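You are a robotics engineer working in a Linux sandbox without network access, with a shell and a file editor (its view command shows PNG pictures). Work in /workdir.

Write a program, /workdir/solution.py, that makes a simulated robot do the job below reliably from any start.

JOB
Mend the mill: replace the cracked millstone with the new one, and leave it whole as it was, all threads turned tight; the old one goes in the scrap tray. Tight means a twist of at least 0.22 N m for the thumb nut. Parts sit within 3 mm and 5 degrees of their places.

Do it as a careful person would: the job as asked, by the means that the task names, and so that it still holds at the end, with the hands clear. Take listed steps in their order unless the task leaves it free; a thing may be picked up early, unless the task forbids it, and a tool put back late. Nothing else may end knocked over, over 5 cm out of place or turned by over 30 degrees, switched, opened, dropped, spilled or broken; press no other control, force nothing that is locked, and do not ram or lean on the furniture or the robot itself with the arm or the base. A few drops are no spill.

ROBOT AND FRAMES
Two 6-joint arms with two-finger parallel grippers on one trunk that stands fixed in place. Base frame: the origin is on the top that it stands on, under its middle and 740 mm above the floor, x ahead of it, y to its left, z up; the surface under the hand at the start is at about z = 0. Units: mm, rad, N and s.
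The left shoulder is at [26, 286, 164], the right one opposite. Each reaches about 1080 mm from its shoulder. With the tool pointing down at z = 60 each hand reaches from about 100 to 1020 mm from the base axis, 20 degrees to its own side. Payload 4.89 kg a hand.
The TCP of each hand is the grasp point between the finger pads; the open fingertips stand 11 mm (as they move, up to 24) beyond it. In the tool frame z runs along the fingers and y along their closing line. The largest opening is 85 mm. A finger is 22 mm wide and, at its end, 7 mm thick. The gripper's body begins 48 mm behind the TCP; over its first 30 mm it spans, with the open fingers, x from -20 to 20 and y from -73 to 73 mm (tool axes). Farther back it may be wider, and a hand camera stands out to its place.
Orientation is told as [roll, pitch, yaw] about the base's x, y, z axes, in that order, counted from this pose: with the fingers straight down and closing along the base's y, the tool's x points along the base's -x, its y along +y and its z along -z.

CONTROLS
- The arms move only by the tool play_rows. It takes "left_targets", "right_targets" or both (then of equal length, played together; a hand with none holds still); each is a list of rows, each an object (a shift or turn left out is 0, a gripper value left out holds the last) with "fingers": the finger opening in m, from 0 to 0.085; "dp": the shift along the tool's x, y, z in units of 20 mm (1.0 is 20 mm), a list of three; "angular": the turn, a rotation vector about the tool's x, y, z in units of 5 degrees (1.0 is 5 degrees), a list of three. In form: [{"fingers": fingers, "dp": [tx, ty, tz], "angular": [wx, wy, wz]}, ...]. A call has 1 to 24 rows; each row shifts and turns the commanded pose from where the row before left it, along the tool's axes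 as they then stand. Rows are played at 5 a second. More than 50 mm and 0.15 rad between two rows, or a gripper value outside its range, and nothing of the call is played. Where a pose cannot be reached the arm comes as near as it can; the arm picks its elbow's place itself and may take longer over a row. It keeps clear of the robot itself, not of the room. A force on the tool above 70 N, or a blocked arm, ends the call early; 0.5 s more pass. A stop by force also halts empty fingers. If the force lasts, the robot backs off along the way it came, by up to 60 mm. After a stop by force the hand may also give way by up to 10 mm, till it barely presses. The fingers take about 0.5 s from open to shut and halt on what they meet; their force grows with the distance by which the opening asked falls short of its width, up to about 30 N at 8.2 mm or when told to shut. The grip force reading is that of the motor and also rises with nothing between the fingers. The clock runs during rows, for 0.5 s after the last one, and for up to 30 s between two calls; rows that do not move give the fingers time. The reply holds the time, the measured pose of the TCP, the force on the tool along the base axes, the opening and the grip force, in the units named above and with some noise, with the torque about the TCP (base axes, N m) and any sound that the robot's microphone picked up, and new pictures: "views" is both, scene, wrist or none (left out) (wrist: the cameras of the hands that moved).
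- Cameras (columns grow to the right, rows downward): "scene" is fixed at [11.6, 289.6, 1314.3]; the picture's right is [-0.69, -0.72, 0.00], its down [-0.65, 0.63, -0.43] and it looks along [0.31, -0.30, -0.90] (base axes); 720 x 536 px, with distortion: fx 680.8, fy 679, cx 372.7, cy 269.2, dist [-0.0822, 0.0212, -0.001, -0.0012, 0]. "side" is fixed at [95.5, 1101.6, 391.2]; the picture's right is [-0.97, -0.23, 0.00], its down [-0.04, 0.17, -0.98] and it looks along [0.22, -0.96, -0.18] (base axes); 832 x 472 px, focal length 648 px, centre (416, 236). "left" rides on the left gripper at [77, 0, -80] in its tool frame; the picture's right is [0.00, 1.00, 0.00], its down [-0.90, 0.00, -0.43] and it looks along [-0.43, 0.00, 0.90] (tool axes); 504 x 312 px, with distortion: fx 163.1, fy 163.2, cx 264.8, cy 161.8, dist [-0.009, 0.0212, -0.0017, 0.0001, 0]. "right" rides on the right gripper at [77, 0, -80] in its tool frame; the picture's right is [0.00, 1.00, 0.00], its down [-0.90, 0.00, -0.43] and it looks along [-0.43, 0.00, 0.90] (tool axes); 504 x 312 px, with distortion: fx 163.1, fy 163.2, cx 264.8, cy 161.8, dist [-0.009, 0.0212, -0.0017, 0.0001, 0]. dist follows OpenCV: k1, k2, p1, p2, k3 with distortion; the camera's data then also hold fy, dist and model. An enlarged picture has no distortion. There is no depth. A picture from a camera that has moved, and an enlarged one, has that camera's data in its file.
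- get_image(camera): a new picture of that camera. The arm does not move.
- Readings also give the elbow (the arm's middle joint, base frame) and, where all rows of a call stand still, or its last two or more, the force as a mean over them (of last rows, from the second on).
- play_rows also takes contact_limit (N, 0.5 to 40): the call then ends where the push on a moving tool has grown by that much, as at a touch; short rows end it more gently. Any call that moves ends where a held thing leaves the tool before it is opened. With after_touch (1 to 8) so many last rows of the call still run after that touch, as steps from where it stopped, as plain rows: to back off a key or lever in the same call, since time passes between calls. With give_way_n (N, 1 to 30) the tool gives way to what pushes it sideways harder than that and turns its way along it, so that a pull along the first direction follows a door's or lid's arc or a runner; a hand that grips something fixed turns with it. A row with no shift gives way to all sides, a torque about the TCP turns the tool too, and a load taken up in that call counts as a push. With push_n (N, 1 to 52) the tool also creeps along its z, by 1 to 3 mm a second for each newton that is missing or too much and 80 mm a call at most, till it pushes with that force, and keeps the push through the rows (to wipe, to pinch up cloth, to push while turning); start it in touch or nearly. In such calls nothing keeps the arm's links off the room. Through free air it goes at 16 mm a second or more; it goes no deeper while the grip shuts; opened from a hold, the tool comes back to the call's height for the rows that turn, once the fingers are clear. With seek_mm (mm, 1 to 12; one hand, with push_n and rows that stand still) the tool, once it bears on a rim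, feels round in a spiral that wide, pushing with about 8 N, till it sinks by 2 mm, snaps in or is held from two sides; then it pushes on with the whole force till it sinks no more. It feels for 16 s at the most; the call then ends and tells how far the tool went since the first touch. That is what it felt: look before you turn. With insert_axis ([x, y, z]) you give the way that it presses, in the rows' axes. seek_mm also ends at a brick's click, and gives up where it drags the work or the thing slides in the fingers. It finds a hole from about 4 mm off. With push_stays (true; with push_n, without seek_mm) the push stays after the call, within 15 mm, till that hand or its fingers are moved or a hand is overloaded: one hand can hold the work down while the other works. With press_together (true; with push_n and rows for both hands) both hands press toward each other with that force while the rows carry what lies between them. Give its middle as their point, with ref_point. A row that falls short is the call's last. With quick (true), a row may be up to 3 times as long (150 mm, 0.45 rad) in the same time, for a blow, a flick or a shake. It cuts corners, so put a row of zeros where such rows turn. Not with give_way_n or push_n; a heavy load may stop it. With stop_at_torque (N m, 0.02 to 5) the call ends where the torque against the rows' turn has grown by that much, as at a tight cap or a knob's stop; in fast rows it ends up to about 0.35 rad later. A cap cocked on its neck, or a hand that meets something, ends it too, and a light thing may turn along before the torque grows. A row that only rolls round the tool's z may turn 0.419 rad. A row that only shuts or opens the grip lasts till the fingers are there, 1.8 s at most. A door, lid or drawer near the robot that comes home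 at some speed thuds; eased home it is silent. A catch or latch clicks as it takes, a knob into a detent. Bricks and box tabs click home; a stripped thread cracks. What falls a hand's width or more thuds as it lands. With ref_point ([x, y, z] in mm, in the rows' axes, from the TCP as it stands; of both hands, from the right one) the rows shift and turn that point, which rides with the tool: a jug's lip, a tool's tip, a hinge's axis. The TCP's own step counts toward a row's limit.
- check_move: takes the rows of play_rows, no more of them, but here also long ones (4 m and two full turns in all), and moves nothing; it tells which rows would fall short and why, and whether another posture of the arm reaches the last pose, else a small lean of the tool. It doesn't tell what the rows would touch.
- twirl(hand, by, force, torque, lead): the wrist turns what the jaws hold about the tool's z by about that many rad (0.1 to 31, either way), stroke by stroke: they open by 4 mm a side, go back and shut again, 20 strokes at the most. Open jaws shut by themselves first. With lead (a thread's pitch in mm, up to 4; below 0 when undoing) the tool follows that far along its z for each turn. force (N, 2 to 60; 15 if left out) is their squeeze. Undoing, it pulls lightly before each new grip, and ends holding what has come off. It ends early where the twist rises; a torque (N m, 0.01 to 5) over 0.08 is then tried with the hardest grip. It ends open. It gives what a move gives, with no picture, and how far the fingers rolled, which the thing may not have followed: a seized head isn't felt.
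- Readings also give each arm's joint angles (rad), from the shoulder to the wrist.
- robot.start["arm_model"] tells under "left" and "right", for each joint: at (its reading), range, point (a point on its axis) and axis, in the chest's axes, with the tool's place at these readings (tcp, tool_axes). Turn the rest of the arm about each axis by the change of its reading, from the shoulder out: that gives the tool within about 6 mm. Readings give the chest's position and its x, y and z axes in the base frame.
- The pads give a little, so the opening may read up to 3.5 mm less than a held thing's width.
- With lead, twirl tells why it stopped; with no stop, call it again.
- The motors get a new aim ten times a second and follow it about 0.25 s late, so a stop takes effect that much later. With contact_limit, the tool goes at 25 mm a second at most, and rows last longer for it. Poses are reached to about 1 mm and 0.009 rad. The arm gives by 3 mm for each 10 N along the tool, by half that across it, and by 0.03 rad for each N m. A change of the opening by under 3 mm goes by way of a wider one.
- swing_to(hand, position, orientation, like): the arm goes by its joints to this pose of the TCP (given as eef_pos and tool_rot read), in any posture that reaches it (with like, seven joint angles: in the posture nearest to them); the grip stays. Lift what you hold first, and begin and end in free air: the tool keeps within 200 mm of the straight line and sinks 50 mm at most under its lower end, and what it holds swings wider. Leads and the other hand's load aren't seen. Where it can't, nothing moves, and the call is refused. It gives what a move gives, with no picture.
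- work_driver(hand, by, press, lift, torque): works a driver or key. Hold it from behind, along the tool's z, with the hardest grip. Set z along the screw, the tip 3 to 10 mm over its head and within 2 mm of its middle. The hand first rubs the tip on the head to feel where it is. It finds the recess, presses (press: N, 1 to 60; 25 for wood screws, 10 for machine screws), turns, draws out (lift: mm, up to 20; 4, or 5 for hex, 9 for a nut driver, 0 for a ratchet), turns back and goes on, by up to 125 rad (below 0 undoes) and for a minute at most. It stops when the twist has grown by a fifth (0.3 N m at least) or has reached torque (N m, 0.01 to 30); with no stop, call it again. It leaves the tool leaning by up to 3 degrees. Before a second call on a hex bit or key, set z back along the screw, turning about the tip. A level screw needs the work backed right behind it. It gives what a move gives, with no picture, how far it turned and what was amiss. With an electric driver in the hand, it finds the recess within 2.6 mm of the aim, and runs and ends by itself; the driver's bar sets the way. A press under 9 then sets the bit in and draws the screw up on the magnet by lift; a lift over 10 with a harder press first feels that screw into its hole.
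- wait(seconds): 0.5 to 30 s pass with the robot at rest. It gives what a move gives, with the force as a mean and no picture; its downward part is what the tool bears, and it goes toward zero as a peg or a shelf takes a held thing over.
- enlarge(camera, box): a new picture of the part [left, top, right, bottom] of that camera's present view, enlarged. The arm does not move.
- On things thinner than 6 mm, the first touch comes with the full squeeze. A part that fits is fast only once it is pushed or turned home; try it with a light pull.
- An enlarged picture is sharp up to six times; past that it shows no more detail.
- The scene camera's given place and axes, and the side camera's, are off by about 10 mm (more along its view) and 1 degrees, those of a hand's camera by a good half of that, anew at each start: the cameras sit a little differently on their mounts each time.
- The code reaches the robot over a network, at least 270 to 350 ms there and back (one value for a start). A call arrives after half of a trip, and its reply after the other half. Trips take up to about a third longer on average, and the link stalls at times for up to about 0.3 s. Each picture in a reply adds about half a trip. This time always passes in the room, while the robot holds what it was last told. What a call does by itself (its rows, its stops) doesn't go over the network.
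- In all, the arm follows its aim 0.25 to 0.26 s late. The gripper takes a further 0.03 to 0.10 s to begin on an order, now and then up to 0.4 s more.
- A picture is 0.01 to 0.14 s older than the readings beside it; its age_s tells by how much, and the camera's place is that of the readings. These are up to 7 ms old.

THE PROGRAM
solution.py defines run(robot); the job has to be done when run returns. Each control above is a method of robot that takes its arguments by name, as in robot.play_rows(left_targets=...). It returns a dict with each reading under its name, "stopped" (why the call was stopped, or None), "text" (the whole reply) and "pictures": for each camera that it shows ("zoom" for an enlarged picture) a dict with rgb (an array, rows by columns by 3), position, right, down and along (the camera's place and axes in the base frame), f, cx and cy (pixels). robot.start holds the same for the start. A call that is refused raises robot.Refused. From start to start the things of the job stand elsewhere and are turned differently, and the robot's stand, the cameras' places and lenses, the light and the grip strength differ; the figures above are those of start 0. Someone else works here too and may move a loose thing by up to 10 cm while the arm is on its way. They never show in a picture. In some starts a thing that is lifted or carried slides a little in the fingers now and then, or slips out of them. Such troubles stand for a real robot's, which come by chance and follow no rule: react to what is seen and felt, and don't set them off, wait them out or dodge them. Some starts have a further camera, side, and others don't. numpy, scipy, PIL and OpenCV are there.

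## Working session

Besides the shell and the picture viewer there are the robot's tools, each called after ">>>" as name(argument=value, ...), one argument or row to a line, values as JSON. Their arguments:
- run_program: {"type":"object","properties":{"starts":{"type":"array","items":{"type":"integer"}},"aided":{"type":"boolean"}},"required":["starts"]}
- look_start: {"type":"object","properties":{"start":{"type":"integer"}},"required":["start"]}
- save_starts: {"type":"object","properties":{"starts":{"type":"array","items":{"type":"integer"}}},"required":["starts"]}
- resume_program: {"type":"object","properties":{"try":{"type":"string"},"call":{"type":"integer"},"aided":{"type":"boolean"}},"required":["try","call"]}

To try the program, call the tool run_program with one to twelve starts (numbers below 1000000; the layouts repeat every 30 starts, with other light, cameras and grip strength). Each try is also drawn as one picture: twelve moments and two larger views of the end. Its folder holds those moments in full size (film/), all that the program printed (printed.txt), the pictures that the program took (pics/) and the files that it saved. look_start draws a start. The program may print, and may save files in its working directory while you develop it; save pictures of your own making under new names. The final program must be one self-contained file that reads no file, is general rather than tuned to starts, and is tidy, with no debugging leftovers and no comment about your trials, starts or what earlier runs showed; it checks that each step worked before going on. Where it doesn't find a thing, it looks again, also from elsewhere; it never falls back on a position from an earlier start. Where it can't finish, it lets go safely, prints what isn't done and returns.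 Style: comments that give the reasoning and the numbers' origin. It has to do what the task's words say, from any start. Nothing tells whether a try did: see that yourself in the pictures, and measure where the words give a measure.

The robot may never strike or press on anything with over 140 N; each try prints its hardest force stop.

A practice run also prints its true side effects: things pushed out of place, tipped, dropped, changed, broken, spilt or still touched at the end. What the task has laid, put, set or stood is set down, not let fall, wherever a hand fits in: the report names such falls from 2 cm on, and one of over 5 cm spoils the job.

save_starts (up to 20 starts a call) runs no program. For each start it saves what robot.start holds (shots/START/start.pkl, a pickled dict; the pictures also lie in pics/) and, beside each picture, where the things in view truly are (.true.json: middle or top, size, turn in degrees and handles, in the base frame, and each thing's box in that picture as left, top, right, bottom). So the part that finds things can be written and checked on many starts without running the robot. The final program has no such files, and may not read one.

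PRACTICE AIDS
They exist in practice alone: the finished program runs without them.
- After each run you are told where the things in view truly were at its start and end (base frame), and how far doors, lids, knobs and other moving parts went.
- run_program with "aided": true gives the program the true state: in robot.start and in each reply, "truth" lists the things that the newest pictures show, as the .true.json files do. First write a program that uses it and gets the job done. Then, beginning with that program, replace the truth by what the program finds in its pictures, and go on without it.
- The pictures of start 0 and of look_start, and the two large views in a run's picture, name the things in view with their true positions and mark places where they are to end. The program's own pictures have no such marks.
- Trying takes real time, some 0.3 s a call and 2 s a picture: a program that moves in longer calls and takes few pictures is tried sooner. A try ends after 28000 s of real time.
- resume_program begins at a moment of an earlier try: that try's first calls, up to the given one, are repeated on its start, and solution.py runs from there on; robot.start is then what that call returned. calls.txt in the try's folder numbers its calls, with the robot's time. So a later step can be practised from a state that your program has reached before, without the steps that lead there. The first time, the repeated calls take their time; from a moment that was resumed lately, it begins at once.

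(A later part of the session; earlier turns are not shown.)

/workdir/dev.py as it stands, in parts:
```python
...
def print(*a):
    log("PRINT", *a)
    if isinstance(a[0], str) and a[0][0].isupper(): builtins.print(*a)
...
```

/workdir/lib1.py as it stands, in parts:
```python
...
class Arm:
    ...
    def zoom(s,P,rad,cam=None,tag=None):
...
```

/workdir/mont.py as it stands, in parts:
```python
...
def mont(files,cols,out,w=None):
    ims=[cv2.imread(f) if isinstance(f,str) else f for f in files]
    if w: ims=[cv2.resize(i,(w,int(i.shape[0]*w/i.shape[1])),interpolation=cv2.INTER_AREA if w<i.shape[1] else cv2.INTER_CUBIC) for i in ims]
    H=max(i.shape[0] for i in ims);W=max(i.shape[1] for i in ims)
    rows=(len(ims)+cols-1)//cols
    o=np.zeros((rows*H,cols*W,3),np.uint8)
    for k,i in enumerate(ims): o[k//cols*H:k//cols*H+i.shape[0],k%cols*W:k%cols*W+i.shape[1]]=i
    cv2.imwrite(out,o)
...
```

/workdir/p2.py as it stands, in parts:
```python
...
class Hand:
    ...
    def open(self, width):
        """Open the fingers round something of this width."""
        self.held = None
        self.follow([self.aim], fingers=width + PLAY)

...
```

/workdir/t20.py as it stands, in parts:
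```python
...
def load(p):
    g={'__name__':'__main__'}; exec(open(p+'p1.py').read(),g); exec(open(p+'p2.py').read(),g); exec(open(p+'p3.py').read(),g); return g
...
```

View /workdir/runs/044_start88/film.png

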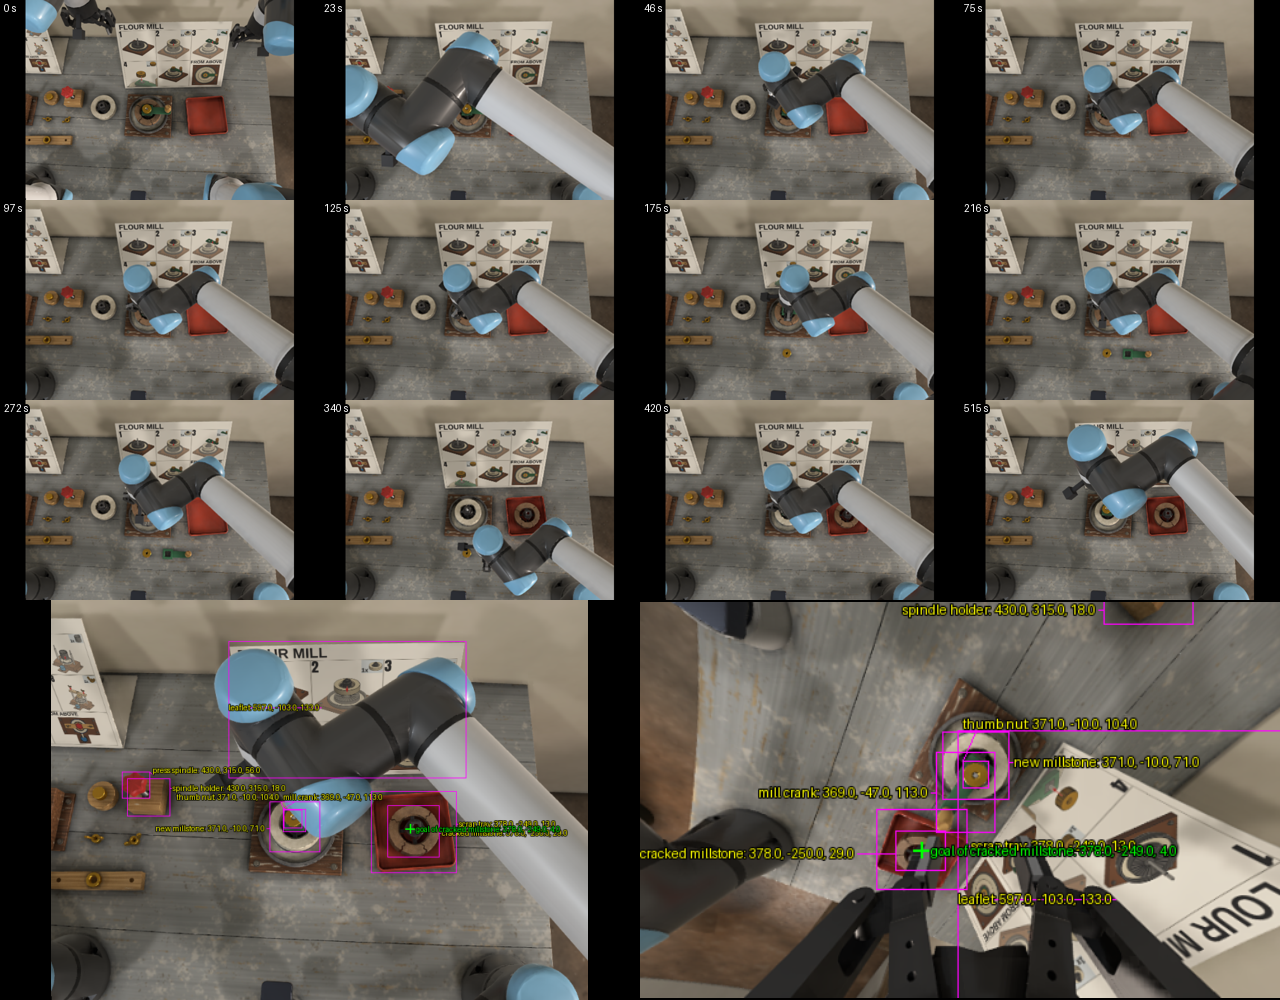

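View /workdir/runs/044_start85/film.png

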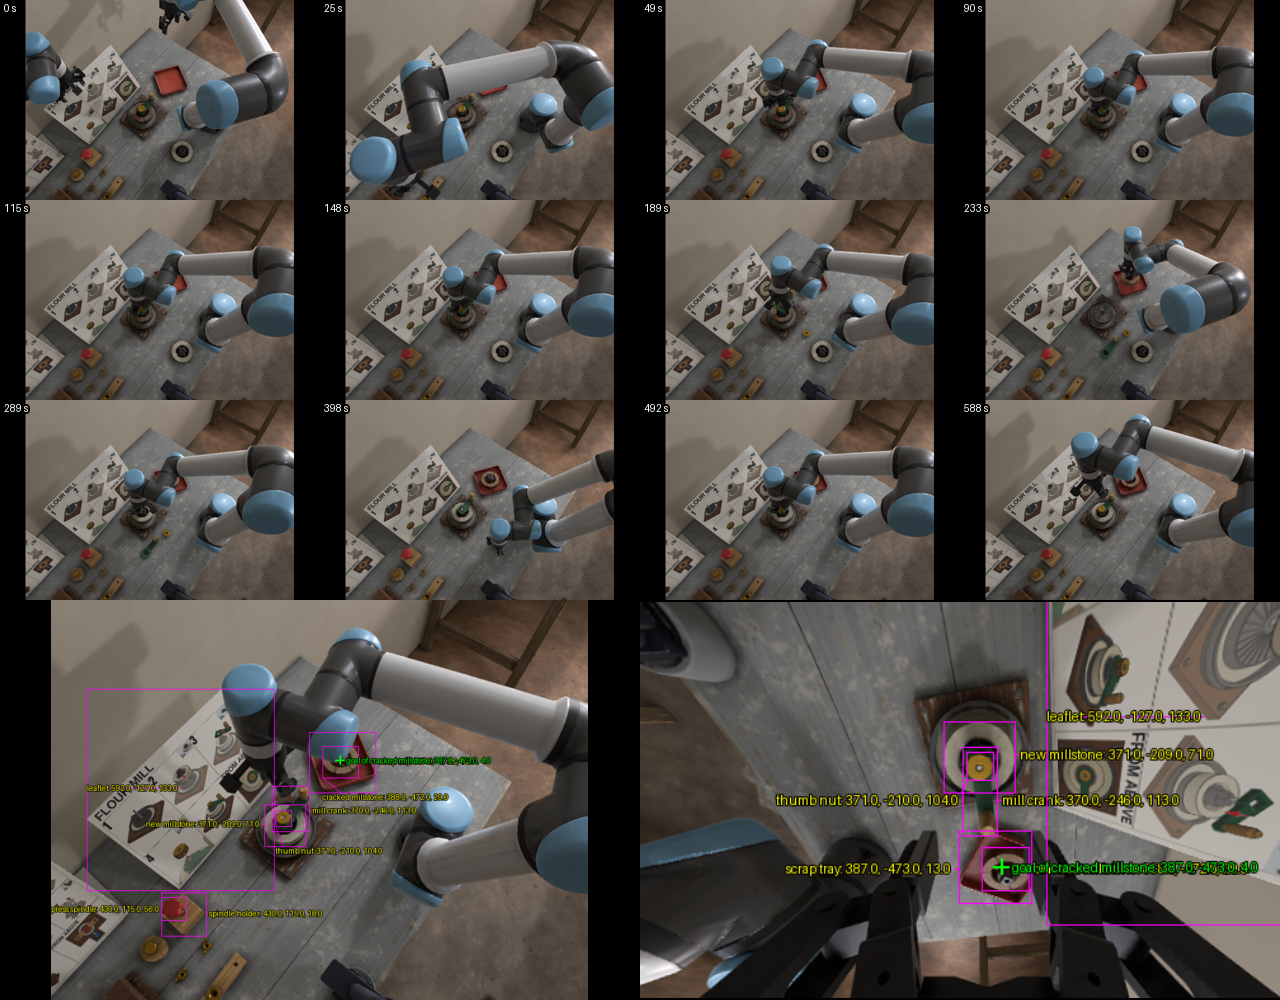

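View /workdir/runs/044_start86/film.png

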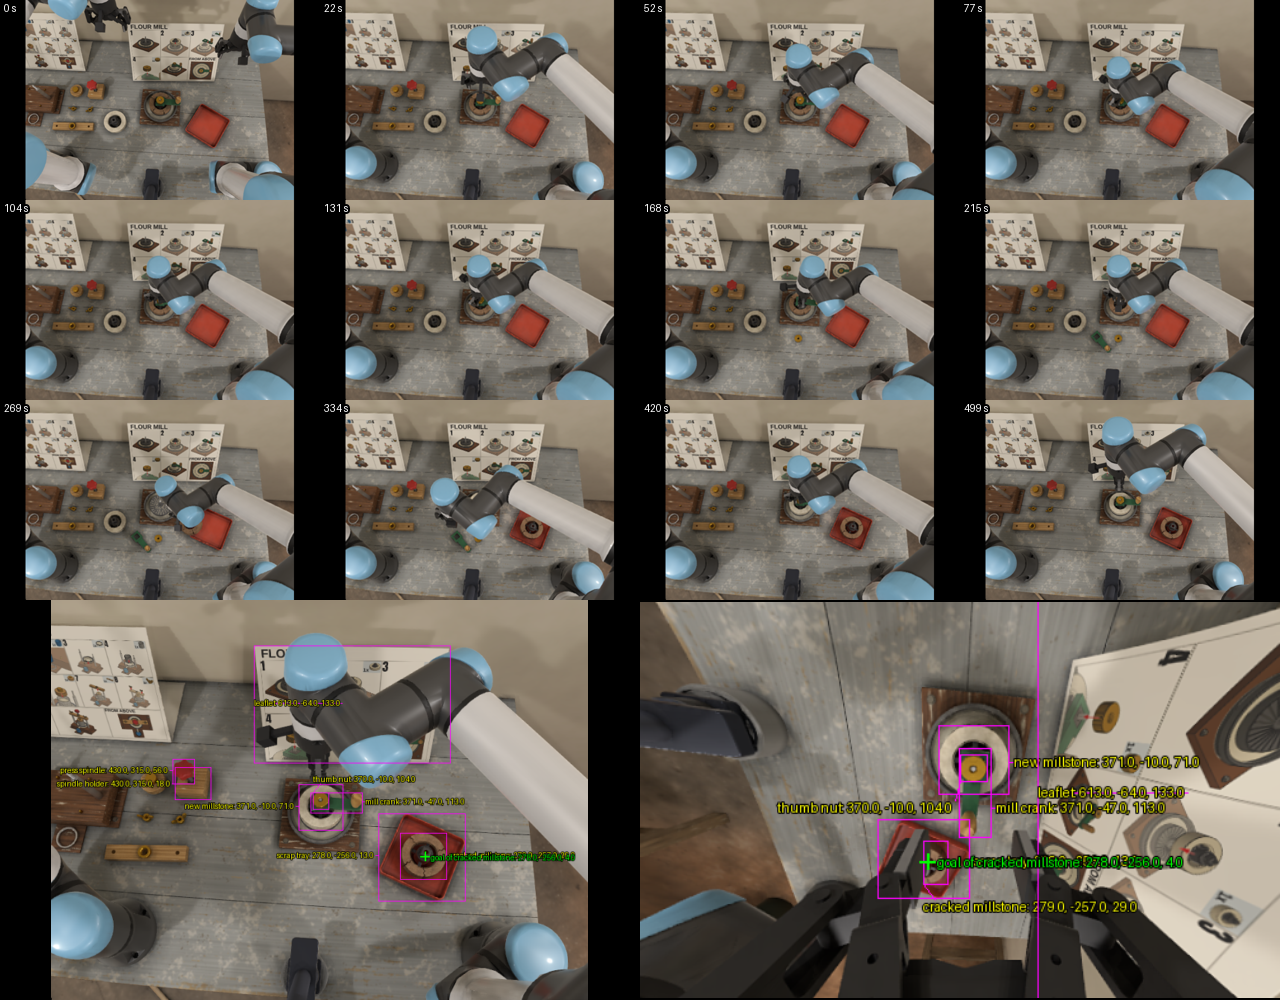

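```bash
cd /workdir && ls runs/044_start85; head -c 1500 runs/044_start85/calls.txt; echo; grep -il "crack\|thud" runs/044_*/calls.txt
```

```text
calls.txt
film
film.png
pics
printed.txt
solution.py
1 0.3 s check_move
2 2.2 s play_rows
3 5.7 s play_rows
4 7.6 s play_rows
5 9.5 s play_rows
6 11.2 s play_rows
7 13.1 s play_rows
8 13.5 s check_move
9 14.9 s play_rows
10 15.3 s check_move
11 18.4 s play_rows
12 18.7 s enlarge
13 19.3 s check_move
14 22.2 s play_rows
15 22.7 s enlarge
16 24.8 s check_move
17 28.3 s play_rows
18 28.6 s enlarge
19 29.7 s check_move
20 31.1 s play_rows
21 31.7 s enlarge
22 32.5 s check_move
23 35.8 s play_rows
24 36.3 s enlarge
25 37.2 s check_move
26 42.8 s play_rows
27 43.2 s enlarge
28 44.0 s check_move
29 45.3 s play_rows
30 45.8 s enlarge
31 46.6 s check_move
32 49.1 s play_rows
33 49.6 s enlarge
34 52.4 s check_move
35 58.1 s play_rows
36 61.9 s play_rows
37 63.3 s play_rows
38 66.4 s play_rows
39 67.5 s play_rows
40 69.3 s play_rows
41 69.7 s enlarge
42 71.2 s play_rows
43 72.8 s play_rows
44 76.5 s play_rows
45 77.8 s play_rows
46 81.8 s play_rows
47 82.8 s play_rows
48 84.0 s play_rows
49 85.3 s play_rows
50 86.4 s play_rows
51 90.2 s play_rows
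52 91.5 s play_rows
53 95.2 s play_rows
54 96.5 s play_rows
55 98.1 s play_rows
56 101.8 s play_rows
57 103.1 s play_rows
58 106.9 s play_rows
59 108.2 s play_rows
60 109.5 s play_rows
61 113.2 s play_rows
62 115.0 s play_rows
63 118.8 s play_rows
64 120.1 s play_rows
65 121.8 s play_rows
66 125.5 s play_rows
67 127.2 s play_rows
68 130.9 s play_rows
69 132.2 s play_rows
70 133.5 s play_rows
71 137.1 s play_rows
72 138.5 s play_rows
73 142.1 s play_rows
74 143.4 s play_rows
75 144.7 s play_rows
7
```

```bash
cd /workdir && awk '$2>330 && $2<450' runs/044_start85/calls.txt | tr '\n' ';' | sed 's/play_rows/p/g; s/check_move/c/g; s/ s / /g'; echo; ls runs/044_start85/pics | grep png | tr '\n' ' '; cat vw.py
```

```text
198 330.9 c;199 331.9 p;200 333.3 p;201 336.6 p;202 337.7 p;203 338.8 p;204 340.7 p;205 342.0 p;206 343.3 p;207 344.9 p;208 346.4 p;209 346.8 c;210 348.9 p;211 349.4 c;212 350.9 p;213 351.3 enlarge;214 351.9 c;215 353.6 p;216 354.0 enlarge;217 355.4 c;218 358.7 p;219 359.2 enlarge;220 359.8 c;221 363.1 p;222 363.4 enlarge;223 364.0 c;224 367.3 p;225 367.7 enlarge;226 371.1 c;227 375.1 p;228 375.5 enlarge;229 376.3 c;230 376.7 c;231 377.2 c;232 377.6 c;233 378.1 c;234 378.5 c;235 378.9 c;236 379.3 c;237 379.7 c;238 380.1 c;239 380.6 c;240 380.9 c;241 381.4 c;242 381.8 c;243 382.2 c;244 382.6 c;245 385.9 p;246 387.2 p;247 390.5 p;248 391.6 p;249 392.9 p;250 394.8 p;251 396.1 p;252 398.0 p;253 398.6 c;254 399.0 c;255 399.4 c;256 402.1 p;257 407.8 p;258 409.1 p;259 410.5 p;260 411.9 p;261 412.3 c;262 415.2 p;263 415.6 enlarge;264 416.3 c;265 418.8 p;266 419.1 enlarge;267 420.5 c;268 423.8 p;269 424.2 enlarge;270 424.8 c;271 428.1 p;272 428.5 enlarge;273 429.2 c;274 432.5 p;275 432.8 enlarge;276 437.4 c;277 441.6 p;278 442.0 enlarge;279 442.8 c;280 443.9 p;281 445.2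 p;282 448.6 p;283 449.6 p;
000_left.png 000_right.png 000_scene.png 000_side.png 015_zoom.png 018_zoom.png 022_zoom.png 026_zoom.png 029_zoom.png 034_zoom.png 037_zoom.png 041_zoom.png 052_zoom.png 106_zoom.png 133_zoom.png 142_zoom.png 157_zoom.png 160_zoom.png 165_zoom.png 174_zoom.png 177_zoom.png 180_zoom.png 193_zoom.png 209_zoom.png 212_zoom.png 225_zoom.png 233_zoom.png 250_zoom.png 253_zoom.png 257_zoom.png 260_zoom.png 263_zoom.png 266_zoom.png 303_zoom.png 306_zoom.png 310_zoom.png 313_zoom.png 316_zoom.png 320_zoom.png 334_zoom.png 340_zoom.png 346_zoom.png 353_zoom.png 360_zoom.png 366_zoom.png 373_zoom.png 379_zoom.png 386_zoom.png 405_zoom.png 408_zoom.png import sys,re,glob,pickle,numpy as np,cv2,mont
exec(open('p1.py').read())
PARTS={p.name:p for p in (NUT,CRANK,OLD_STONE,NEW_STONE,TRAY)}
np.set_printoptions(precision=2,suppress=True,linewidth=200)
def lv(d,n):
    x=pickle.load(open(f'{d}/v{n:03d}.pkl','rb'));e=Eye.__new__(Eye);e.mount=x['mount'];e.grey=x['grey']
    v=View(x['pic'],e,x['tool'],x['gap'],x['load'] if isinstance(x['load'],np.ndarray) else ());v.x=x;return v
def draw(v,outline=None,T=None,label=''):
    im=v.x['pic']['rgb'][...,::-1].copy()
    if T is not None:
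        P=place(T,outline[:,:3])
        for q,s in zip(v.project(P),v.sees(P)): cv2.circle(im,tuple(int(round(a)) for a in q*4),5,(255,0,255) if s else (255,255,0),-1,cv2.LINE_AA,2)
    cv2.putText(im,label,(4,22),0,.8,(0,255,255),2);return im
if __name__=='__main__':
    ims=[]
    for a in sys.argv[1:]:
        if not a[0].isdigit(): d=a;continue
        ims.append(draw(lv(d,int(a)),label=a))
    mont.mont(ims,min(4,len(ims)),'v/a.png')
```

>>> run_program(
  starts=[89,90,91,92,93,94,95,96,97,98,99,100],
)

```text
start 89: the program ran to its end; ended at 512 s after 311 calls; force stops 0; side effects: none; picture: runs/045_start89/film.png
truly, at the start (base frame, mm): new millstone middle [385.0, 213.0, 25.0], turned 114.0 degrees; mill crank middle [321.0, 4.0, 113.0], turned -90.0 degrees; thumb nut middle [320.0, 40.0, 104.0], turned -90.0 degrees; cracked millstone middle [320.0, 40.0, 71.0], turned -90.0 degrees; scrap tray top [282.0, -202.0, 4.0], turned -113.0 degrees; press spindle middle [380.0, 365.0, 56.0], turned -90.0 degrees; spindle holder middle [380.0, 365.0, 18.0], turned -90.0 degrees; leaflet middle [598.0, 15.0, 133.0], turned -90.0 degrees; pressing block middle [380.0, 470.0, 18.0], turned -90.0 degrees; wing nut middle [286.0, 385.0, 12.0], turned -50.0 degrees; wing nut middle [286.0, 470.0, 12.0], turned -90.0 degrees
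truly, at the end (base frame, mm): new millstone middle [320.0, 41.0, 71.0], turned 90.0 degrees; mill crank middle [320.0, 4.0, 113.0], turned -90.0 degrees; thumb nut middle [321.0, 40.0, 104.0], turned 131.0 degrees; cracked millstone middle [282.0, -203.0, 29.0], turned -113.0 degrees; scrap tray top [282.0, -202.0, 4.0], turned -113.0 degrees; leaflet middle [598.0, 15.0, 133.0], turned -90.0 degrees; scrap tray middle [282.0, -202.0, 13.0], turned -113.0 degrees; press spindle middle [380.0, 365.0, 56.0], turned -90.0 degrees; spindle holder middle [380.0, 365.0, 18.0], turned -90.0 degrees
Could not put the cracked millstone in the scrap tray: the cracked millstone slipped out of the fingers.
The thumb nut is tight at 0.46 N m.
The mill is mended.

start 90: the program ran to its end; ended at 451 s after 283 calls; force stops 0; side effects: none; picture: runs/045_start90/film.png
truly, at the start (base frame, mm): new millstone middle [324.0, 174.0, 25.0], turned -154.0 degrees; mill crank middle [371.0, -46.0, 113.0], turned -90.0 degrees; thumb nut middle [371.0, -10.0, 104.0], turned -90.0 degrees; cracked millstone middle [371.0, -10.0, 71.0], turned -90.0 degrees; scrap tray top [350.0, -218.0, 4.0], turned -95.0 degrees; press spindle middle [430.0, 315.0, 56.0], turned -90.0 degrees; leaflet middle [623.0, 52.0, 133.0], turned -95.0 degrees; scrap tray middle [350.0, -218.0, 13.0], turned -95.0 degrees; spindle holder middle [430.0, 315.0, 18.0], turned -90.0 degrees; pressing block middle [430.0, 420.0, 18.0], turned -90.0 degrees
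truly, at the end (base frame, mm): new millstone middle [371.0, -10.0, 71.0], turned 180.0 degrees; mill crank middle [371.0, -47.0, 113.0], turned -91.0 degrees; thumb nut middle [371.0, -10.0, 104.0], turned 139.0 degrees; cracked millstone middle [351.0, -218.0, 29.0], turned -95.0 degrees; scrap tray top [350.0, -218.0, 4.0], turned -95.0 degrees; leaflet middle [623.0, 52.0, 133.0], turned -95.0 degrees; scrap tray middle [350.0, -218.0, 13.0], turned -95.0 degrees; press spindle middle [430.0, 315.0, 56.0], turned -90.0 degrees; spindle holder middle [430.0, 315.0, 18.0], turned -90.0 degrees
The thumb nut is tight at 0.51 N m.
The mill is mended.

start 91: the program ran to its end; ended at 458 s after 282 calls; force stops 0; side effects: none; picture: runs/045_start91/film.png
truly, at the start (base frame, mm): new millstone middle [344.0, 228.0, 25.0], turned 1.0 degrees; mill crank middle [271.0, 4.0, 113.0], turned -90.0 degrees; thumb nut middle [270.0, 40.0, 104.0], turned -90.0 degrees; cracked millstone middle [270.0, 40.0, 71.0], turned -90.0 degrees; scrap tray top [197.0, -182.0, 4.0], turned -91.0 degrees; leaflet middle [514.0, -82.0, 133.0], turned -94.0 degrees; press spindle middle [330.0, 365.0, 56.0], turned -90.0 degrees; spindle holder middle [330.0, 365.0, 18.0], turned -90.0 degrees; pressing block middle [330.0, 470.0, 18.0], turned -90.0 degrees; leaflet middle [544.0, 660.0, 133.0], turned -90.0 degrees; wing nut middle [236.0, 385.0, 12.0], turned -50.0 degrees; scrap tray middle [197.0, -182.0, 13.0], turned -91.0 degrees
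truly, at the end (base frame, mm): new millstone middle [271.0, 40.0, 71.0], turned 0.0 degrees; mill crank middle [271.0, 4.0, 113.0], turned -91.0 degrees; thumb nut middle [270.0, 40.0, 104.0], turned 116.0 degrees; cracked millstone middle [198.0, -183.0, 29.0], turned -91.0 degrees; scrap tray top [197.0, -182.0, 4.0], turned -91.0 degrees; leaflet middle [514.0, -82.0, 133.0], turned -94.0 degrees; scrap tray middle [197.0, -182.0, 13.0], turned -91.0 degrees; press spindle middle [330.0, 365.0, 56.0], turned -90.0 degrees; spindle holder middle [330.0, 365.0, 18.0], turned -90.0 degrees
The thumb nut is tight at 0.50 N m.
The mill is mended.

start 92: the program ran to its end; ended at 475 s after 286 calls; force stops 0; side effects: none; picture: runs/045_start92/film.png
truly, at the start (base frame, mm): new millstone middle [209.0, 157.0, 25.0], turned 115.0 degrees; mill crank middle [371.0, -46.0, 113.0], turned -90.0 degrees; thumb nut middle [371.0, -10.0, 104.0], turned -90.0 degrees; cracked millstone middle [371.0, -10.0, 71.0], turned -90.0 degrees; scrap tray top [358.0, -251.0, 4.0], turned -109.0 degrees; press spindle middle [430.0, 315.0, 56.0], turned -90.0 degrees; leaflet middle [621.0, 20.0, 133.0], turned -94.0 degrees; spindle holder middle [430.0, 315.0, 18.0], turned -90.0 degrees; wing nut middle [335.0, 335.0, 12.0], turned -50.0 degrees; pressing block middle [430.0, 420.0, 18.0], turned -90.0 degrees; wing nut middle [335.0, 420.0, 12.0], turned -90.0 degrees; scrap tray middle [358.0, -251.0, 13.0], turned -109.0 degrees
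truly, at the end (base frame, mm): new millstone middle [370.0, -10.0, 71.0], turned 90.0 degrees; mill crank middle [369.0, -46.0, 113.0], turned -92.0 degrees; thumb nut middle [371.0, -10.0, 104.0], turned 141.0 degrees; cracked millstone middle [359.0, -252.0, 29.0], turned -109.0 degrees; scrap tray top [358.0, -251.0, 4.0], turned -109.0 degrees; leaflet middle [621.0, 20.0, 133.0], turned -94.0 degrees; scrap tray middle [358.0, -251.0, 13.0], turned -109.0 degrees; press spindle middle [430.0, 315.0, 56.0], turned -90.0 degrees; spindle holder middle [430.0, 315.0, 18.0], turned -90.0 degrees
The thumb nut is tight at 0.41 N m.
The mill is mended.

start 93: the program ran to its end; ended at 467 s after 286 calls; force stops 0; side effects: none; picture: runs/045_start93/film.png
truly, at the start (base frame, mm): new millstone middle [118.0, 240.0, 25.0], turned 94.0 degrees; mill crank middle [321.0, 4.0, 113.0], turned -90.0 degrees; thumb nut middle [320.0, 40.0, 104.0], turned -90.0 degrees; cracked millstone middle [320.0, 40.0, 71.0], turned -90.0 degrees; scrap tray top [310.0, -210.0, 4.0], turned -76.0 degrees; press spindle middle [380.0, 365.0, 56.0], turned -90.0 degrees; leaflet middle [577.0, -32.0, 133.0], turned -97.0 degrees; spindle holder middle [380.0, 365.0, 18.0], turned -90.0 degrees; scrap tray middle [310.0, -210.0, 13.0], turned -76.0 degrees; pressing block middle [380.0, 470.0, 18.0], turned -90.0 degrees; wing nut middle [286.0, 385.0, 12.0], turned -50.0 degrees
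truly, at the end (base frame, mm): new millstone middle [321.0, 39.0, 71.0], turned 90.0 degrees; mill crank middle [321.0, 3.0, 113.0], turned -91.0 degrees; thumb nut middle [320.0, 40.0, 104.0], turned 129.0 degrees; cracked millstone middle [312.0, -209.0, 29.0], turned -76.0 degrees; scrap tray top [311.0, -210.0, 4.0], turned -76.0 degrees; leaflet middle [577.0, -32.0, 133.0], turned -97.0 degrees; scrap tray middle [311.0, -210.0, 13.0], turned -76.0 degrees; press spindle middle [380.0, 365.0, 56.0], turned -90.0 degrees; spindle holder middle [380.0, 365.0, 18.0], turned -90.0 degrees
The thumb nut is tight at 0.49 N m.
The mill is mended.

start 94: the program ran to its end; ended at 473 s after 290 calls; force stops 0; side effects: none; picture: runs/045_start94/film.png
truly, at the start (base frame, mm): new millstone middle [215.0, 246.0, 25.0], turned -175.0 degrees; mill crank middle [321.0, 4.0, 113.0], turned -90.0 degrees; thumb nut middle [320.0, 40.0, 104.0], turned -90.0 degrees; cracked millstone middle [320.0, 40.0, 71.0], turned -90.0 degrees; scrap tray top [324.0, -225.0, 4.0], turned -66.0 degrees; leaflet middle [575.0, -37.0, 133.0], turned -88.0 degrees; press spindle middle [380.0, 365.0, 56.0], turned -90.0 degrees; scrap tray middle [324.0, -225.0, 13.0], turned -66.0 degrees; spindle holder middle [380.0, 365.0, 18.0], turned -90.0 degrees
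truly, at the end (base frame, mm): new millstone middle [321.0, 40.0, 71.0], turned 180.0 degrees; mill crank middle [319.0, 4.0, 113.0], turned -92.0 degrees; thumb nut middle [320.0, 40.0, 104.0], turned 119.0 degrees; cracked millstone middle [327.0, -224.0, 29.0], turned -66.0 degrees; scrap tray top [324.0, -225.0, 4.0], turned -66.0 degrees; leaflet middle [575.0, -37.0, 133.0], turned -88.0 degrees; press spindle middle [380.0, 365.0, 56.0], turned -90.0 degrees; scrap tray middle [324.0, -225.0, 13.0], turned -66.0 degrees; spindle holder middle [380.0, 365.0, 18.0], turned -90.0 degrees
The thumb nut is tight at 0.39 N m.
The mill is mended.

start 95: the program ran to its end; ended at 445 s after 281 calls; force stops 0; side effects: none; picture: runs/045_start95/film.png
truly, at the start (base frame, mm): new millstone middle [238.0, 88.0, 25.0], turned -31.0 degrees; mill crank middle [321.0, -96.0, 113.0], turned -90.0 degrees; thumb nut middle [320.0, -60.0, 104.0], turned -90.0 degrees; cracked millstone middle [320.0, -60.0, 71.0], turned -90.0 degrees; scrap tray top [259.0, -291.0, 4.0], turned -82.0 degrees; leaflet middle [546.0, -122.0, 133.0], turned -89.0 degrees; press spindle middle [380.0, 265.0, 56.0], turned -90.0 degrees; spindle holder middle [380.0, 265.0, 18.0], turned -90.0 degrees
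truly, at the end (base frame, mm): new millstone middle [320.0, -59.0, 71.0], turned 0.0 degrees; mill crank middle [320.0, -95.0, 113.0], turned -91.0 degrees; thumb nut middle [321.0, -60.0, 104.0], turned 142.0 degrees; cracked millstone middle [259.0, -291.0, 29.0], turned -81.0 degrees; scrap tray top [259.0, -291.0, 4.0], turned -82.0 degrees; leaflet middle [546.0, -122.0, 133.0], turned -89.0 degrees; scrap tray middle [259.0, -291.0, 13.0], turned -82.0 degrees; press spindle middle [380.0, 265.0, 56.0], turned -90.0 degrees; spindle holder middle [380.0, 265.0, 18.0], turned -90.0 degrees
The thumb nut is tight at 0.45 N m.
The mill is mended.

start 96: the program ran to its end; ended at 445 s after 272 calls; force stops 0; side effects: none; picture: runs/045_start96/film.png
truly, at the start (base frame, mm): new millstone middle [61.0, 163.0, 25.0], turned -132.0 degrees; mill crank middle [271.0, 4.0, 113.0], turned -90.0 degrees; thumb nut middle [270.0, 40.0, 104.0], turned -90.0 degrees; cracked millstone middle [270.0, 40.0, 71.0], turned -90.0 degrees; scrap tray top [369.0, -196.0, 4.0], turned -68.0 degrees; leaflet middle [546.0, 139.0, 133.0], turned -90.0 degrees; press spindle middle [330.0, 365.0, 56.0], turned -90.0 degrees; scrap tray middle [369.0, -196.0, 13.0], turned -68.0 degrees; spindle holder middle [330.0, 365.0, 18.0], turned -90.0 degrees
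truly, at the end (base frame, mm): new millstone middle [270.0, 40.0, 71.0], turned -90.0 degrees; mill crank middle [270.0, 4.0, 113.0], turned -91.0 degrees; thumb nut middle [271.0, 40.0, 104.0], turned 117.0 degrees; cracked millstone middle [373.0, -194.0, 29.0], turned -69.0 degrees; scrap tray top [369.0, -196.0, 4.0], turned -68.0 degrees; leaflet middle [546.0, 139.0, 133.0], turned -90.0 degrees; scrap tray middle [369.0, -196.0, 13.0], turned -68.0 degrees; press spindle middle [330.0, 365.0, 56.0], turned -90.0 degrees; spindle holder middle [330.0, 365.0, 18.0], turned -90.0 degrees
The thumb nut is tight at 0.42 N m.
The mill is mended.

start 97: the program ran to its end; ended at 460 s after 276 calls; force stops 0; side effects: none; picture: runs/045_start97/film.png
truly, at the start (base frame, mm): new millstone middle [132.0, 42.0, 25.0], turned -120.0 degrees; mill crank middle [371.0, -46.0, 113.0], turned -90.0 degrees; thumb nut middle [370.0, -10.0, 104.0], turned -90.0 degrees; cracked millstone middle [370.0, -10.0, 71.0], turned -90.0 degrees; scrap tray top [296.0, -242.0, 4.0], turned -111.0 degrees; leaflet middle [606.0, 75.0, 133.0], turned -95.0 degrees; press spindle middle [430.0, 315.0, 56.0], turned -90.0 degrees; scrap tray middle [296.0, -242.0, 13.0], turned -111.0 degrees; spindle holder middle [430.0, 315.0, 18.0], turned -90.0 degrees
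truly, at the end (base frame, mm): new millstone middle [371.0, -10.0, 71.0], turned -90.0 degrees; mill crank middle [371.0, -46.0, 113.0], turned -90.0 degrees; thumb nut middle [370.0, -10.0, 104.0], turned 141.0 degrees; cracked millstone middle [297.0, -243.0, 29.0], turned -111.0 degrees; scrap tray top [296.0, -242.0, 4.0], turned -111.0 degrees; leaflet middle [606.0, 75.0, 133.0], turned -95.0 degrees; scrap tray middle [296.0, -242.0, 13.0], turned -111.0 degrees; press spindle middle [430.0, 315.0, 56.0], turned -90.0 degrees; spindle holder middle [430.0, 315.0, 18.0], turned -90.0 degrees
The thumb nut is tight at 0.39 N m.
The mill is mended.

start 98: the program ran to its end; ended at 415 s after 263 calls; force stops 0; side effects: none; picture: runs/045_start98/film.png
truly, at the start (base frame, mm): new millstone middle [375.0, 190.0, 25.0], turned 95.0 degrees; mill crank middle [321.0, -46.0, 113.0], turned -90.0 degrees; thumb nut middle [320.0, -10.0, 104.0], turned -90.0 degrees; cracked millstone middle [320.0, -10.0, 71.0], turned -90.0 degrees; scrap tray top [280.0, -245.0, 4.0], turned -101.0 degrees; press spindle middle [380.0, 315.0, 56.0], turned -90.0 degrees; leaflet middle [572.0, 10.0, 133.0], turned -98.0 degrees; spindle holder middle [380.0, 315.0, 18.0], turned -90.0 degrees; scrap tray middle [280.0, -245.0, 13.0], turned -101.0 degrees; pressing block middle [380.0, 420.0, 18.0], turned -90.0 degrees; wing nut middle [286.0, 335.0, 12.0], turned -50.0 degrees; wing nut middle [286.0, 420.0, 12.0], turned -90.0 degrees
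truly, at the end (base frame, mm): new millstone middle [320.0, -10.0, 71.0], turned 90.0 degrees; mill crank middle [320.0, -46.0, 113.0], turned -91.0 degrees; thumb nut middle [321.0, -10.0, 104.0], turned 130.0 degrees; cracked millstone middle [281.0, -245.0, 29.0], turned -101.0 degrees; scrap tray top [280.0, -245.0, 4.0], turned -101.0 degrees; leaflet middle [572.0, 10.0, 133.0], turned -98.0 degrees; scrap tray middle [280.0, -245.0, 13.0], turned -101.0 degrees; press spindle middle [380.0, 315.0, 56.0], turned -90.0 degrees; spindle holder middle [380.0, 315.0, 18.0], turned -90.0 degrees
The thumb nut is tight at 0.52 N m.
The mill is mended.

start 99: the program ran to its end; ended at 455 s after 278 calls; force stops 0; side effects: none; picture: runs/045_start99/film.png
truly, at the start (base frame, mm): new millstone middle [317.0, 220.0, 25.0], turned 141.0 degrees; mill crank middle [371.0, 4.0, 113.0], turned -90.0 degrees; thumb nut middle [370.0, 40.0, 104.0], turned -90.0 degrees; cracked millstone middle [370.0, 40.0, 71.0], turned -90.0 degrees; scrap tray top [342.0, -199.0, 4.0], turned -56.0 degrees; leaflet middle [622.0, 83.0, 133.0], turned -96.0 degrees; press spindle middle [430.0, 365.0, 56.0], turned -90.0 degrees; spindle holder middle [430.0, 365.0, 18.0], turned -90.0 degrees; scrap tray middle [342.0, -199.0, 13.0], turned -56.0 degrees; wing nut middle [336.0, 385.0, 12.0], turned -50.0 degrees; pressing block middle [430.0, 470.0, 18.0], turned -90.0 degrees
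truly, at the end (base frame, mm): new millstone middle [370.0, 40.0, 71.0], turned 179.0 degrees; mill crank middle [369.0, 4.0, 113.0], turned -93.0 degrees; thumb nut middle [370.0, 40.0, 104.0], turned 136.0 degrees; cracked millstone middle [342.0, -199.0, 29.0], turned -55.0 degrees; scrap tray top [342.0, -199.0, 4.0], turned -56.0 degrees; leaflet middle [622.0, 83.0, 133.0], turned -96.0 degrees; scrap tray middle [342.0, -199.0, 13.0], turned -56.0 degrees; press spindle middle [430.0, 365.0, 56.0], turned -90.0 degrees; spindle holder middle [430.0, 365.0, 18.0], turned -90.0 degrees
The thumb nut is tight at 0.46 N m.
The mill is mended.

start 100: the program ran to its end; ended at 479 s after 302 calls; force stops 0; side effects: none; picture: runs/045_start100/film.png
truly, at the start (base frame, mm): new millstone middle [373.0, 198.0, 25.0], turned 105.0 degrees; mill crank middle [371.0, -46.0, 113.0], turned -90.0 degrees; thumb nut middle [370.0, -10.0, 104.0], turned -90.0 degrees; cracked millstone middle [370.0, -10.0, 71.0], turned -90.0 degrees; scrap tray top [285.0, -242.0, 4.0], turned -121.0 degrees; leaflet middle [617.0, -60.0, 133.0], turned -83.0 degrees; press spindle middle [430.0, 315.0, 56.0], turned -90.0 degrees; spindle holder middle [430.0, 315.0, 18.0], turned -90.0 degrees; wing nut middle [336.0, 335.0, 12.0], turned -50.0 degrees
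truly, at the end (base frame, mm): new millstone middle [371.0, -11.0, 71.0], turned 90.0 degrees; mill crank middle [371.0, -47.0, 113.0], turned -91.0 degrees; thumb nut middle [370.0, -10.0, 104.0], turned 138.0 degrees; cracked millstone middle [285.0, -243.0, 29.0], turned -121.0 degrees; scrap tray top [285.0, -242.0, 4.0], turned -121.0 degrees; leaflet middle [617.0, -60.0, 133.0], turned -83.0 degrees; scrap tray middle [285.0, -242.0, 13.0], turned -121.0 degrees; press spindle middle [430.0, 315.0, 56.0], turned -90.0 degrees; spindle holder middle [430.0, 315.0, 18.0], turned -90.0 degrees
Could not fit the new millstone: the fingers shut to 0 mm, which is not the new millstone.
The thumb nut is tight at 0.50 N m.
The mill is mended.
```

```bash
cd /workdir && python3 - <<'E'
import cv2,glob,mont,re
def ims(d,ns):
    out=[]
    for n in ns:
        im=cv2.imread(f'{d}/pics/{n:03d}_zoom.png'); cv2.putText(im,f'{d[-3:]}:{n}',(4,22),0,.8,(0,255,255),2); out.append(im)
    return out
print(sorted(int(re.search(r'(\d+)_zoom',f).group(1)) for f in glob.glob('runs/045_start100/pics/*zoom.png')))
mont.mont(ims('runs/044_start85',[250,253,257,260,263,266,303,306,310,313,316,320]),4,'v/a.png')
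E
```

```text
[14, 18, 22, 25, 29, 33, 36, 40, 51, 105, 128, 138, 152, 156, 166, 169, 173, 192, 195, 199, 202, 205, 209, 223, 234, 237, 252, 263, 276, 281, 286, 294, 301, 307, 316, 322, 329, 339, 342]
```

View /workdir/v/a.png

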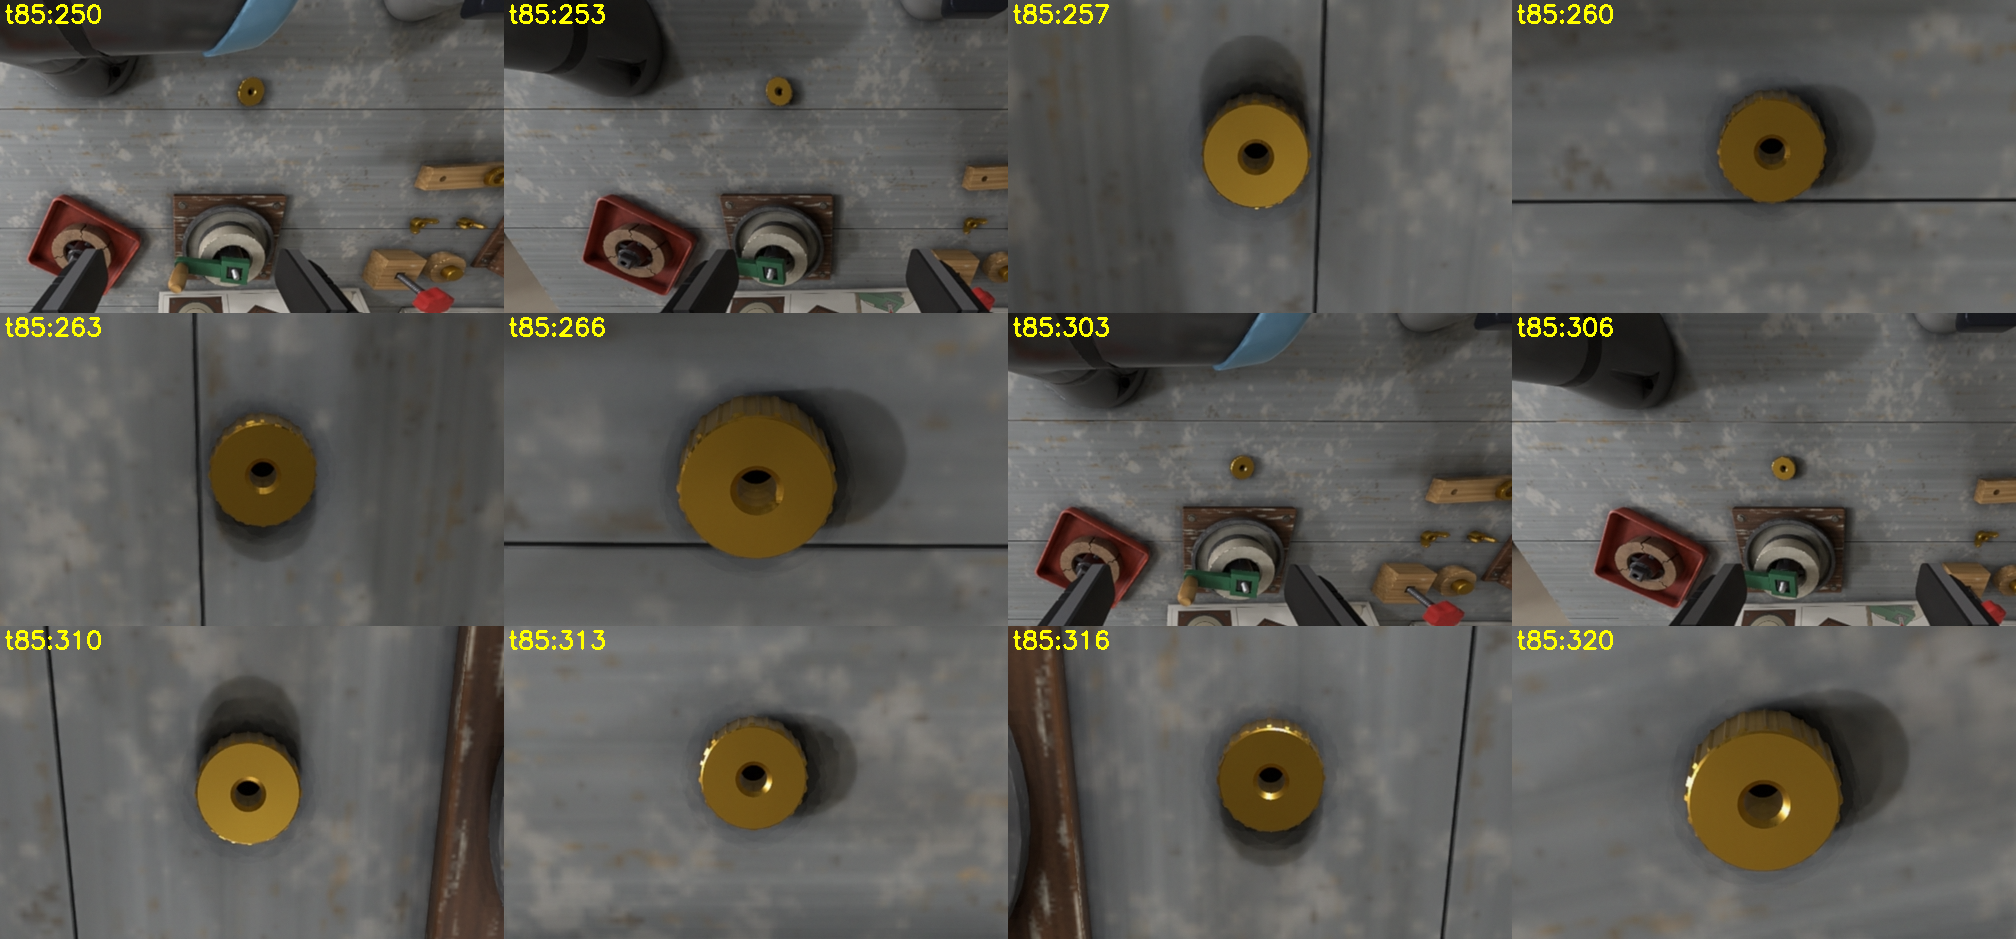

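```bash
cd /workdir && python3 - <<'E'
import cv2,glob,mont,re,json
def ims(d,ns):
    out=[]
    for n in ns:
        im=cv2.imread(f'{d}/pics/{n:03d}_zoom.png'); cv2.putText(im,f'{d[-3:]}:{n}',(4,22),0,.8,(0,255,255),2); out.append(im)
        j=json.load(open(f'{d}/pics/{n:03d}_zoom.json')); print(d[-3:],n,[round(x) for x in j['position']] if 'position' in j else list(j))
    return out
mont.mont(ims('runs/044_start85',[233,250,266])+ims('runs/045_start100',[173,192,195,199,209]),4,'v/a.png')
E
```

```text
t85 233 [137, -212, 185]
t85 250 [143, -282, 360]
t85 266 [51, -196, 183]
100 173 [300, 172, 188]
100 192 [293, 127, 360]
100 195 [295, 269, 358]
100 199 [307, 234, 275]
100 209 [236, 147, 184]
```

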